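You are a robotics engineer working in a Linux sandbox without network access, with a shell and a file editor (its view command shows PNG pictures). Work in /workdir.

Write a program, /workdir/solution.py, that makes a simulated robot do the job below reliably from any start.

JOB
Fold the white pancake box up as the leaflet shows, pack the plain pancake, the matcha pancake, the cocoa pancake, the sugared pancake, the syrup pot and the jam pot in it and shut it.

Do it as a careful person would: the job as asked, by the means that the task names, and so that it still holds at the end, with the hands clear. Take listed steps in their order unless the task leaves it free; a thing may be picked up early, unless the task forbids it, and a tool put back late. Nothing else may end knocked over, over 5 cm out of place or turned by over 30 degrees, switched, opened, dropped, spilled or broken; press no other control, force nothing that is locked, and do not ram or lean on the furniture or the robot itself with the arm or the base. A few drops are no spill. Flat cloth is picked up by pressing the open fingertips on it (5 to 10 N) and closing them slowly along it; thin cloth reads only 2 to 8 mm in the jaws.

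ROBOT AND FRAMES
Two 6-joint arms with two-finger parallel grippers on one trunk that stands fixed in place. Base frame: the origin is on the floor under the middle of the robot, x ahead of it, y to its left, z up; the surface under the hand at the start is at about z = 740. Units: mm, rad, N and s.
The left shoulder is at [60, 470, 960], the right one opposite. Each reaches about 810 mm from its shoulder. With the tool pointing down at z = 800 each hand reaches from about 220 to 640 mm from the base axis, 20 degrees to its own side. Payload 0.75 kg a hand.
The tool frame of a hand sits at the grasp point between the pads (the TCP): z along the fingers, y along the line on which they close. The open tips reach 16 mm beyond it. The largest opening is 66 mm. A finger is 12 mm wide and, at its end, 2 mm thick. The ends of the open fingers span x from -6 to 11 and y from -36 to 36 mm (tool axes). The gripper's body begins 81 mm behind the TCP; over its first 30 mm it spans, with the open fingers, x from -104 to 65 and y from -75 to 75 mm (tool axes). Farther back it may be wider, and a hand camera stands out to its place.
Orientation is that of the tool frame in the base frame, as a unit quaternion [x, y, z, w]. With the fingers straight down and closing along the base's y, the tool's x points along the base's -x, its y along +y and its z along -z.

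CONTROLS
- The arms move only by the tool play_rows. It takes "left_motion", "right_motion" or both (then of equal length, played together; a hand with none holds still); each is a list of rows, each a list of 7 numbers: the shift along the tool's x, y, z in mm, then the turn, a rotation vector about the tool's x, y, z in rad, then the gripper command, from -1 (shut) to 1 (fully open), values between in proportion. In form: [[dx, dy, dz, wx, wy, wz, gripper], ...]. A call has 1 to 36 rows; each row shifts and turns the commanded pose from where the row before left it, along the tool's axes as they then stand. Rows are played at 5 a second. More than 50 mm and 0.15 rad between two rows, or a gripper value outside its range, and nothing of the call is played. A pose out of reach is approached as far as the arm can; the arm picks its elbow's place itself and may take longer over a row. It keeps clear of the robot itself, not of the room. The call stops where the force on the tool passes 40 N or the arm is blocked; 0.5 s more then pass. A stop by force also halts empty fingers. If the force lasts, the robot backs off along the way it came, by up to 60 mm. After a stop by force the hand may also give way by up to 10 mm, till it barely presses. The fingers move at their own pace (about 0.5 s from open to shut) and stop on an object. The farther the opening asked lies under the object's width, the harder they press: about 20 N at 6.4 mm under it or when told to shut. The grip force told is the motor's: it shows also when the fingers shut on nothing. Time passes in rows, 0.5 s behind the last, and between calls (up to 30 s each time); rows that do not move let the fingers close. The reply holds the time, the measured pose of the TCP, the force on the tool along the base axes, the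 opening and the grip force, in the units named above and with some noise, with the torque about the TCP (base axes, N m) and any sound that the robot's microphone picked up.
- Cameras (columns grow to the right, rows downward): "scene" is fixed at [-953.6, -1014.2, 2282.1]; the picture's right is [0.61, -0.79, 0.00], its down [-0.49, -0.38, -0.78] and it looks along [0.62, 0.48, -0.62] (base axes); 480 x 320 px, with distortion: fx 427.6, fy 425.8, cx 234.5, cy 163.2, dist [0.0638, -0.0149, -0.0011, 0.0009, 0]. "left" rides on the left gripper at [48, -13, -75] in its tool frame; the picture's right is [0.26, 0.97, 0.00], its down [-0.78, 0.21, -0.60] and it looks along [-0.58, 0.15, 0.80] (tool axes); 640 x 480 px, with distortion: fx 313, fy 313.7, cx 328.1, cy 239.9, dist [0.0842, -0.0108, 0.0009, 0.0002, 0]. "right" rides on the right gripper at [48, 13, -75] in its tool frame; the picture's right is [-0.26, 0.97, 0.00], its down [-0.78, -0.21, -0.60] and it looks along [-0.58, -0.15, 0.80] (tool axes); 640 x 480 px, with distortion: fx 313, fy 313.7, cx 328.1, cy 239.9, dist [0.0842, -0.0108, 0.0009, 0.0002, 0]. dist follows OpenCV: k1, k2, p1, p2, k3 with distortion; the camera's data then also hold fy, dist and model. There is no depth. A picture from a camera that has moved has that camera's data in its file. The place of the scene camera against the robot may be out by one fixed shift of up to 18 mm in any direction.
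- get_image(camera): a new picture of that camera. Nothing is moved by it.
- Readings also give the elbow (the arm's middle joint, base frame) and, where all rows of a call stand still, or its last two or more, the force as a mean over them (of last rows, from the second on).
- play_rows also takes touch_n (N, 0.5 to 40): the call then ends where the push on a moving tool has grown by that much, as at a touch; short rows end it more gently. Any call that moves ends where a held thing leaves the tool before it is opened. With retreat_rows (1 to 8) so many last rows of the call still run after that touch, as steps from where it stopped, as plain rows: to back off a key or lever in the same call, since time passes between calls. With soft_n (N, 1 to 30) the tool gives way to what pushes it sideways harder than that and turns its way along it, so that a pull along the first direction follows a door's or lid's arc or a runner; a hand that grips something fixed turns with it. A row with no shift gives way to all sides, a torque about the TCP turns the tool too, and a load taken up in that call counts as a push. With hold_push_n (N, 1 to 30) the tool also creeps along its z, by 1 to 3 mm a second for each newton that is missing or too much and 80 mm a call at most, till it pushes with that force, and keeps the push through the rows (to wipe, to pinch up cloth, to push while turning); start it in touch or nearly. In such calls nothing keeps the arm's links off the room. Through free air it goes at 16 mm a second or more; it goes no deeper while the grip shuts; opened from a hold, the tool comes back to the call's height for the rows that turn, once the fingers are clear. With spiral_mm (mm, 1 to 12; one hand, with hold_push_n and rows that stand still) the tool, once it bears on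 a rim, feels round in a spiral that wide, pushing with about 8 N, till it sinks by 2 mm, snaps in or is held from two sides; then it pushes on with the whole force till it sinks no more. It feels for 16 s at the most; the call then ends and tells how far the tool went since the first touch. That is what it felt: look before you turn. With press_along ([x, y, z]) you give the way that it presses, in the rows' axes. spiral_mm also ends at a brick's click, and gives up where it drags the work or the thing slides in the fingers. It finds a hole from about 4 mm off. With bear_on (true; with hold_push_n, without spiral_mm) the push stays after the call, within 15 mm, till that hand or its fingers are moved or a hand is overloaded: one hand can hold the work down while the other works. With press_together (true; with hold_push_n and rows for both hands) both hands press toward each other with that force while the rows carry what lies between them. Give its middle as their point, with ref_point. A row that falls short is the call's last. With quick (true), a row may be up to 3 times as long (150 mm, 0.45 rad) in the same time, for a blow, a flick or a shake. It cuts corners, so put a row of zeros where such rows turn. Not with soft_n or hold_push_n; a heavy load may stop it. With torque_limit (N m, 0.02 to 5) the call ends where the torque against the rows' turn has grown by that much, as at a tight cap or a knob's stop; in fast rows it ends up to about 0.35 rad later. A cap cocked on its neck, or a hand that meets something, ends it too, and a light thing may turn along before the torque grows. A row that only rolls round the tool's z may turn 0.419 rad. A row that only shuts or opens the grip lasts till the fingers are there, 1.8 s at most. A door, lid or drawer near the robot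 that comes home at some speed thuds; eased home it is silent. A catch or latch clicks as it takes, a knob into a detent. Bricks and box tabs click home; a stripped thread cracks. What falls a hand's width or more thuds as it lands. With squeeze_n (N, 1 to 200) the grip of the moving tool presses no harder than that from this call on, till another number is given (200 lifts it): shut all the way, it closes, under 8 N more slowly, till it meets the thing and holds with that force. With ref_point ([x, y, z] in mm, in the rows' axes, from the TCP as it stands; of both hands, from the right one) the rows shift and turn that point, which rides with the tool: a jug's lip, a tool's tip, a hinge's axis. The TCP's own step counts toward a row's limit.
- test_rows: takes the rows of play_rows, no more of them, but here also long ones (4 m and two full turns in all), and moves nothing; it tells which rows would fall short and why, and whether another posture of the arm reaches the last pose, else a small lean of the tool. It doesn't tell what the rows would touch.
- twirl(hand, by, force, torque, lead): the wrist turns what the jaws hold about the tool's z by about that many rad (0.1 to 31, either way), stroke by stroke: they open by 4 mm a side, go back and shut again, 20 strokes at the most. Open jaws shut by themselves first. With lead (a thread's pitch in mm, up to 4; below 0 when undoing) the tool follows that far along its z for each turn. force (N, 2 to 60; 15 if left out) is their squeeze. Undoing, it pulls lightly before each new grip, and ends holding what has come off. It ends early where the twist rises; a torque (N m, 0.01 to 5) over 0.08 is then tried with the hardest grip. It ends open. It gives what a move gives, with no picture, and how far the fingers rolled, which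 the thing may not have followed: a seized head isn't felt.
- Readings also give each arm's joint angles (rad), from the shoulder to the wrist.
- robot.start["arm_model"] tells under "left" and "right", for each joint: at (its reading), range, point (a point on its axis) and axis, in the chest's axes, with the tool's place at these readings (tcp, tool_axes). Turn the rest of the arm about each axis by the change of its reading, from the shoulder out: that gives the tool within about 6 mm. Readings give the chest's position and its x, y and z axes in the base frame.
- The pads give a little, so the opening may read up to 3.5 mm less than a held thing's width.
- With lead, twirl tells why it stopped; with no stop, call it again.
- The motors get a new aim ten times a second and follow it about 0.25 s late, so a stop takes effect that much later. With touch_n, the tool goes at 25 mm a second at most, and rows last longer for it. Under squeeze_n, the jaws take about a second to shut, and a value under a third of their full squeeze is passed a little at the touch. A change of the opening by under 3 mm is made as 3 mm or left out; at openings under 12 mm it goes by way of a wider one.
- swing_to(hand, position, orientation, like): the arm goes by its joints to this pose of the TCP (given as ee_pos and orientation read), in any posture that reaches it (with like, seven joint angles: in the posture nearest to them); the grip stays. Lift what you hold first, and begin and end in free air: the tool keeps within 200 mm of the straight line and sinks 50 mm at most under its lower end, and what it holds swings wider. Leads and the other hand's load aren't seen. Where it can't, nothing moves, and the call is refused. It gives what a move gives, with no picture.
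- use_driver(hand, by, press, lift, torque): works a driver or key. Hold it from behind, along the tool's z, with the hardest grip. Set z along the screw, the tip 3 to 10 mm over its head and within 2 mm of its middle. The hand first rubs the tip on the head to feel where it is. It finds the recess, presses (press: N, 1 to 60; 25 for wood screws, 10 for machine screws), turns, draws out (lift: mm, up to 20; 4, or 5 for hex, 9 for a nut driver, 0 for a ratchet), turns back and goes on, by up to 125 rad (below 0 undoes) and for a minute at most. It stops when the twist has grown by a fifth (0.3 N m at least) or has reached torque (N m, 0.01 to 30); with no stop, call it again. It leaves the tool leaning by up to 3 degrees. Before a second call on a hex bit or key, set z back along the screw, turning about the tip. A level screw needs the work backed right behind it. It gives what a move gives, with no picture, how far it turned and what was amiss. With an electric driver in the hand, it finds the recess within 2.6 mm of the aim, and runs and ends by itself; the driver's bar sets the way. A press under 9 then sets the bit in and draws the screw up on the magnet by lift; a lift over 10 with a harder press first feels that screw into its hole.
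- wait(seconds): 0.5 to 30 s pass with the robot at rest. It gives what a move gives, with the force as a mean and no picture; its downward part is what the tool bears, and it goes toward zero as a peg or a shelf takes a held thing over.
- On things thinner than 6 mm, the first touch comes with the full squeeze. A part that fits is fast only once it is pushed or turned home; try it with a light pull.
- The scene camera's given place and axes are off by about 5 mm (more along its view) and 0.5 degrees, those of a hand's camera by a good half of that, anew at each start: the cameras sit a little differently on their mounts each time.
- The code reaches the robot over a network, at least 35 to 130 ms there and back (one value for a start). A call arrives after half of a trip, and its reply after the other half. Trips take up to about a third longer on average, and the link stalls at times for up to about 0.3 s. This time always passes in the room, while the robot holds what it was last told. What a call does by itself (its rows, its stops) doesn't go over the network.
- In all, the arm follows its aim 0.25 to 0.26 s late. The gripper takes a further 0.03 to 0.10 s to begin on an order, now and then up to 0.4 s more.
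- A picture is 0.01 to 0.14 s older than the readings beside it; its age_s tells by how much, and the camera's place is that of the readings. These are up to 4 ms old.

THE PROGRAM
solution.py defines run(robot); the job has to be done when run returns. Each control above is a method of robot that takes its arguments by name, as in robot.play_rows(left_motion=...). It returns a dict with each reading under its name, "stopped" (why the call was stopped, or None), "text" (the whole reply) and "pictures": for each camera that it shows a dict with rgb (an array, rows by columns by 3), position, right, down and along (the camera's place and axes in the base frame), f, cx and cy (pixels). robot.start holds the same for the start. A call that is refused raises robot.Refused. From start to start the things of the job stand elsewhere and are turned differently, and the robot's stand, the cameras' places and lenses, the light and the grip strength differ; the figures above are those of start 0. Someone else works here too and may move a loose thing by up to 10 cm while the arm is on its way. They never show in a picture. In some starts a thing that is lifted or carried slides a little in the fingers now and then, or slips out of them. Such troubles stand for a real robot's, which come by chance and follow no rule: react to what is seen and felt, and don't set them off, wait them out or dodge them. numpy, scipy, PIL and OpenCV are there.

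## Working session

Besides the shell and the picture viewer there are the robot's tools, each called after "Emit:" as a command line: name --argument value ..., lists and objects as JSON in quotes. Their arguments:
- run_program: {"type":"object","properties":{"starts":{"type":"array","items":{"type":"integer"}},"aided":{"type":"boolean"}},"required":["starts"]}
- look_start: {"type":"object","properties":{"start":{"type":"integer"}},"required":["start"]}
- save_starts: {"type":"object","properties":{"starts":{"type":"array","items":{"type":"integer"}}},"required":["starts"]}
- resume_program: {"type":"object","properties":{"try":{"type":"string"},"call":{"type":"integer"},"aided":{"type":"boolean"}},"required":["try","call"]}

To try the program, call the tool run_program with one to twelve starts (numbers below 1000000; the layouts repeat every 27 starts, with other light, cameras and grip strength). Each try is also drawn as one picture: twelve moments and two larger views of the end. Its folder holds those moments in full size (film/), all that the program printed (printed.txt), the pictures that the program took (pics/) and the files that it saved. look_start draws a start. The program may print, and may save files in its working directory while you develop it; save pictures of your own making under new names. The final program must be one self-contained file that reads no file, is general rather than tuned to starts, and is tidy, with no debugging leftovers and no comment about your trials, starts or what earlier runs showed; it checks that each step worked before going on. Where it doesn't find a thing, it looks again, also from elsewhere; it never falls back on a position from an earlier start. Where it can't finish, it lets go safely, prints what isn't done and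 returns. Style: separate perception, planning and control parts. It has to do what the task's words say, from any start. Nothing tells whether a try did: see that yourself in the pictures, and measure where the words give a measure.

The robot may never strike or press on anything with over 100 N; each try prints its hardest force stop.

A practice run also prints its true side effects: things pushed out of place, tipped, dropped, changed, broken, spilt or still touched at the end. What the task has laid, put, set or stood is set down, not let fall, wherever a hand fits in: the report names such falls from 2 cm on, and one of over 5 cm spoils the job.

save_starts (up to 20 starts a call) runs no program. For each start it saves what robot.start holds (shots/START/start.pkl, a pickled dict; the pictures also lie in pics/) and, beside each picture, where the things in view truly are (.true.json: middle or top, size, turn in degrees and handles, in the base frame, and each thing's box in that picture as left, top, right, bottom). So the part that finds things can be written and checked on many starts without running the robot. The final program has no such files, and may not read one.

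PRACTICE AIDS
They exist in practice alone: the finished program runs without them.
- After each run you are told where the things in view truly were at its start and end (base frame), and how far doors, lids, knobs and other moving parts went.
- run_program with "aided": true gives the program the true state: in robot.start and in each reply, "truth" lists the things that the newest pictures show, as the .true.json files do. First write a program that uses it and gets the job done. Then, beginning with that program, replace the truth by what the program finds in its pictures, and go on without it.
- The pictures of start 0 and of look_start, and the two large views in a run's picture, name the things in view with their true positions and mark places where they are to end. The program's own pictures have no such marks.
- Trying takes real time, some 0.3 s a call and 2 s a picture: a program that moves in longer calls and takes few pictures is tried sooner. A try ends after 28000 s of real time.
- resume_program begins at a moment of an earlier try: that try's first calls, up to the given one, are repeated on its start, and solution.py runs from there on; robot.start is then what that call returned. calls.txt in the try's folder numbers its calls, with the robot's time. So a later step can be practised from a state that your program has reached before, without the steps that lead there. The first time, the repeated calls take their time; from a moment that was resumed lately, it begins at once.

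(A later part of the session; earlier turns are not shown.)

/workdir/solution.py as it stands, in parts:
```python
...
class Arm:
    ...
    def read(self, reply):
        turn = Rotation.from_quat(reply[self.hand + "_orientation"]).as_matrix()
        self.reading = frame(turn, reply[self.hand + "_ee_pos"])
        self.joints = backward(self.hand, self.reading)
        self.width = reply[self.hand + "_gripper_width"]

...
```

View /workdir/pics/h1115.png

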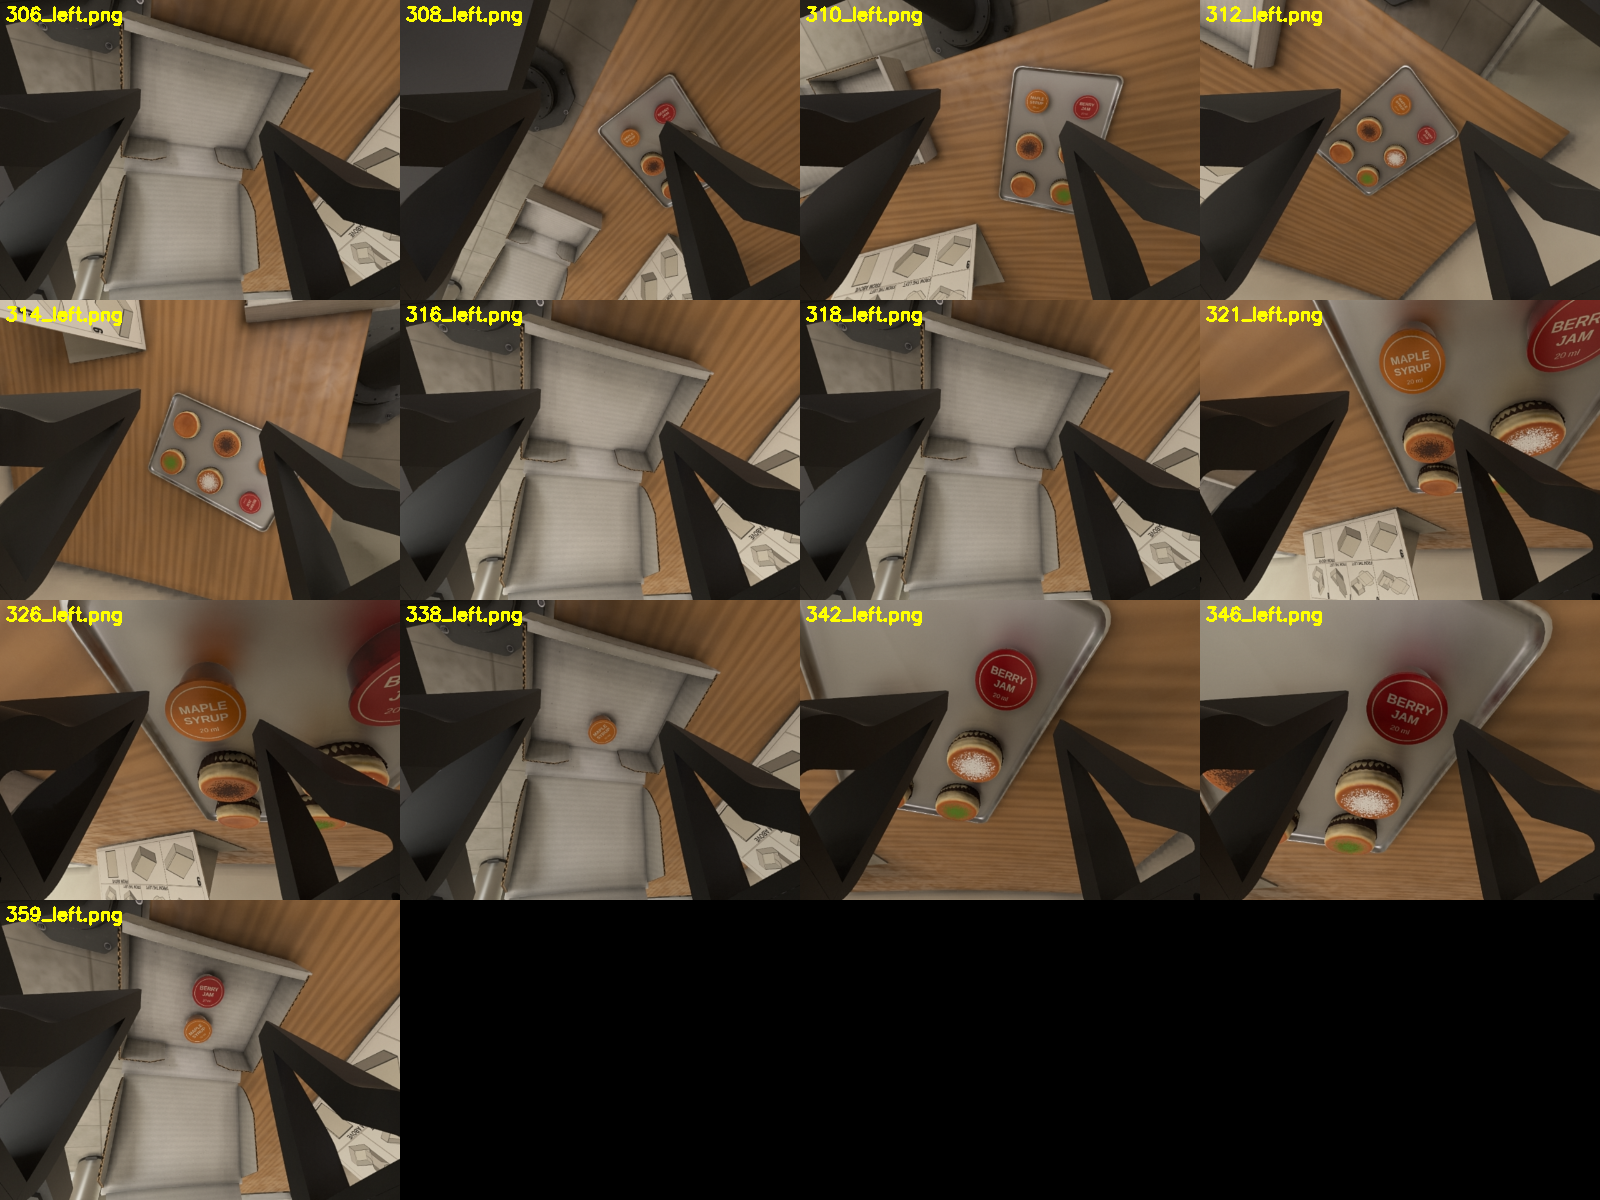

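```bash
cd /workdir && grep -n "swing_to" solution.py; awk '/def move\(/,/def settle/' solution.py | head -80; cmp solution.py runs/105_start1115/solution.py && echo "final = tested"; python3 -c "import ast;ast.parse(open('solution.py').read());print('ok')"
```

```text
791:                self.take(self.robot.swing_to(hand=hand, position=command[:3, 3].tolist(),
    def move(self, step=20, squeeze=None, carrying=0, **ways):
        """Take the named hands through their way points, `step` mm a row; `carrying` is a held thing's width."""
        paths = {hand: self.arms[hand].densify(points, step) for hand, points in ways.items()}
        plans = {hand: self.arms[hand].commands(path) for hand, path in paths.items()}
        ticks, last = [], {hand: self.arms[hand].command for hand in plans}
        for i in range(max(map(len, plans.values()))):
            aims = {hand: plan[min(i, len(plan) - 1)] for hand, plan in plans.items()}
            parts = 1 + max(int(max(np.divide(apart(last[hand], aims[hand][0]), (48, 0.145)))) for hand in aims)
            ticks += [{hand: (blend(last[hand], aim, (k + 1) / parts), grip) for hand, (aim, grip) in aims.items()}
                      for k in range(parts)]
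            last = {hand: aim for hand, (aim, _) in aims.items()}
        self.play(ticks, {} if squeeze is None else {"squeeze_n": squeeze}, carrying)
        for arm in map(self.arms.get, plans):
            if arm.goal.pose[2, 3] > TABLE + 90 and not arm.goal.force.any():
                arm.trim += 0.2 * np.clip((arm.goal.pose - arm.tip)[:3, 3], -3, 3)

    def play(self, ticks, options, carrying):
        """Play commands, 36 a call. What gives way or shifts between the jaws ends a call, but not the move."""
        while ticks:
            hands = list(ticks[0])
            motions = {hand + "_motion": [self.arms[hand].row_to(*tick[hand]) for tick in ticks[:36]] for hand in hands}
            self.take(self.robot.play_rows(**motions, **options))
            stop, short = self.reply["stopped"], "out of reach" in self.reply["text"]
            if not stop and not short:
                ticks = ticks[36:]
                continue
            harmless = not short and "left the tool" in stop and self.arms[hands[0]].width > carrying - 10
            row = re.search(r"row (\d+)", stop or "")
            done = min(len(ticks), int(row.group(1)) if row else 36)
            for hand in hands:
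                if harmless:
                    harmless = self.swing(hand, ticks[done - 1][hand][0])
                else:
                    self.anchor(hand)
            for hand in set(HANDS) - set(hands) if stop else ():  # a stop resets both arms' commands
                harmless &= self.swing(hand, self.arms[hand].command)
            if not harmless:
                raise Setback(stop or "a pose is out of reach")
            ticks = ticks[done:]

    def swing(self, hand, command):
        """Give the arm an absolute command; tells whether it took it. If not, its command is guessed from its pose."""
        arm = self.arms[hand]
        for _ in range(3):
            try:
                self.take(self.robot.swing_to(hand=hand, position=command[:3, 3].tolist(),
                                              orientation=Rotation.from_matrix(command[:3, :3]).as_quat().tolist(),
                                              like=self.reply[hand + "_joint angles"]))
            except self.robot.Refused:
                break
            if not self.reply["stopped"]:
                arm.command = command
                return True
        arm.command, arm.goal = arm.lead(arm.joints, np.zeros(3)), Way(arm.tip, arm.goal.grip)
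        return False

    def anchor(self, hand):
        """Give the arm an absolute command where it is, so that the rows start from a known one."""
        arm = self.arms[hand]
        self.swing(hand, arm.lead(arm.joints, np.zeros(3)))
        arm.goal = Way(arm.tip, arm.goal.grip)

    def settle(self, hand, within=1.2, tries=2):
final = tested
ok
```

```bash
cd /workdir && for d in runs/0[6-9]*_* runs/10[0-3]_*; do echo "$d calls=$(wc -l < $d/calls.txt 2>/dev/null) truth=$(grep -c truth $d/solution.py 2>/dev/null) | $(tail -n 1 $d/printed.txt 2>/dev/null | cut -c1-90)"; done | grep -v -E "runs/(091|099)_"
```

```text
runs/060_start8 calls=200 truth=0 | 
runs/061_start8 calls=214 truth=0 | 
runs/062_start8 calls=232 truth=0 | 
runs/063_start8 calls=358 truth=0 | 
runs/064_start8 calls=178 truth=0 | 
runs/065_start8 calls=211 truth=0 | 
runs/066_start0 calls=280 truth=0 | 
runs/066_start3 calls=484 truth=0 | 
runs/067_start0 calls=563 truth=0 | 
runs/067_start14 calls=443 truth=0 | 
runs/067_start21 calls=368 truth=0 | 
runs/067_start3 calls=473 truth=0 | 
runs/068_start14 calls=233 truth=0 | 
runs/069_start3 calls=178 truth=0 | 
runs/070_start3 calls=274 truth=0 | 
runs/071_start28 calls=368 truth=0 | 
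runs/071_start29 calls=411 truth=0 | 
runs/071_start31 calls=182 truth=0 | 
runs/071_start33 calls=377 truth=0 | 
runs/071_start34 calls=392 truth=0 | 
runs/071_start41 calls=417 truth=0 | 
runs/071_start43 calls=405 truth=0 | 
runs/071_start53 calls=421 truth=0 | 
runs/072_start33 calls=384 truth=0 | 
runs/073_start33 calls=415 truth=0 | 
runs/074_start33 calls=426 truth=0 | 
runs/075_start31 calls=395 truth=0 | 
runs/075_start36 calls=402 truth=0 | 
runs/075_start37 calls=412 truth=0 | 
runs/075_start38 calls=384 truth=0 | 
runs/075_start39 calls=389 truth=0 | 
runs/075_start40 calls=409 truth=0 | 
runs/075_start42 calls=406 truth=0 | 
runs/075_start44 calls=435 truth=0 | 
runs/075_start45 calls=397 truth=0 | 
runs/075_start46 calls=137 truth=0 | 
runs/075_start47 calls=369 truth=0 | 
runs/075_start49 calls=392 truth=0 | 
runs/076_start100 calls=375 truth=0 | The box is folded, packed and shut.
runs/076_start102 calls=395 truth=0 | The box is folded, packed and shut.
runs/076_start104 calls=405 truth=0 | The box is folded, packed and shut.
runs/076_start105 calls=376 truth=0 | The box is folded, packed and shut.
runs/076_start106 calls=379 truth=0 | The box is folded, packed and shut.
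runs/076_start107 calls=380 truth=0 | The box is folded, packed and shut.
runs/076_start108 calls=396 truth=0 | The box is folded, packed and shut.
runs/076_start111 calls=387 truth=0 | The box is folded, packed and shut.
runs/076_start113 calls=369 truth=0 | The box is folded, packed and shut.
runs/076_start114 calls=203 truth=0 | Given up: stopped in row 5 (left hand): the force on the tool passed its limit at 49 N (th
runs/076_start116 calls=391 truth=0 | The box is folded, packed and shut.
runs/076_start122 calls=406 truth=0 | The box is folded, packed and shut.
runs/077_start111 calls=222 truth=0 | 
runs/077_start114 calls=200 truth=0 | 
runs/078_start114 calls=182 truth=0 | 
runs/079_start114 calls=193 truth=0 | 
runs/080_start114 calls=190 truth=0 | 
runs/081_start114 calls=190 truth=0 | 
runs/082_start114 calls=190 truth=0 | 
runs/083_start114 calls=190 truth=0 | 
runs/084_start114 calls=276 truth=0 | 
runs/085_start114 calls=480 truth=0 | 
runs/086_start114 calls=259 truth=0 | 
runs/087_start114 calls=255 truth=0 | 
runs/088_start114 calls=287 truth=0 | 
runs/089_start114 calls=239 truth=0 | 
runs/090_start114 calls=220 truth=0 | 
runs/092_start108025 calls=388 truth=0 | The box is folded, packed and shut.
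runs/092_start10822 calls=374 truth=0 | The box is folded, packed and shut.
runs/092_start13519 calls=363 truth=0 | The box is folded, packed and shut.
runs/092_start16203 calls=385 truth=0 | The box is folded, packed and shut.
runs/092_start270026 calls=407 truth=0 | The box is folded, packed and shut.
runs/092_start27021 calls=377 truth=0 | The box is folded, packed and shut.
runs/092_start2717 calls=399 truth=0 | The box is folded, packed and shut.
runs/092_start540005 calls=453 truth=0 | Given up: a pose is out of reach. Not done: shutting the lid.
runs/092_start54023 calls=392 truth=0 | The box is folded, packed and shut.
runs/092_start5418 calls=377 truth=0 | The box is folded, packed and shut.
runs/092_start81024 calls=385 truth=0 | The box is folded, packed and shut.
runs/092_start8120 calls=390 truth=0 | The box is folded, packed and shut.
runs/093_start540005 calls=375 truth=0 | scene (360 -1 0) inner 91 back 83 lid 46 flap 68 ns 90 nw 88 fw 86
runs/094_start49 calls=445 truth=0 | 
runs/095_start49 calls=514 truth=0 | 
runs/096_start49 calls=399 truth=0 | 
runs/097_start49 calls=398 truth=0 | 
runs/098_start49 calls=423 truth=0 | 
runs/101_start49 calls=527 truth=0 | 
runs/102_start49 calls=469 truth=0 | 
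runs/103_start1087 calls=269 truth=0 | scene (358 -16 1) top 85 inner 94 back 41 lid 18 ns 90 nbe 90 fs 90 fbe 90
```

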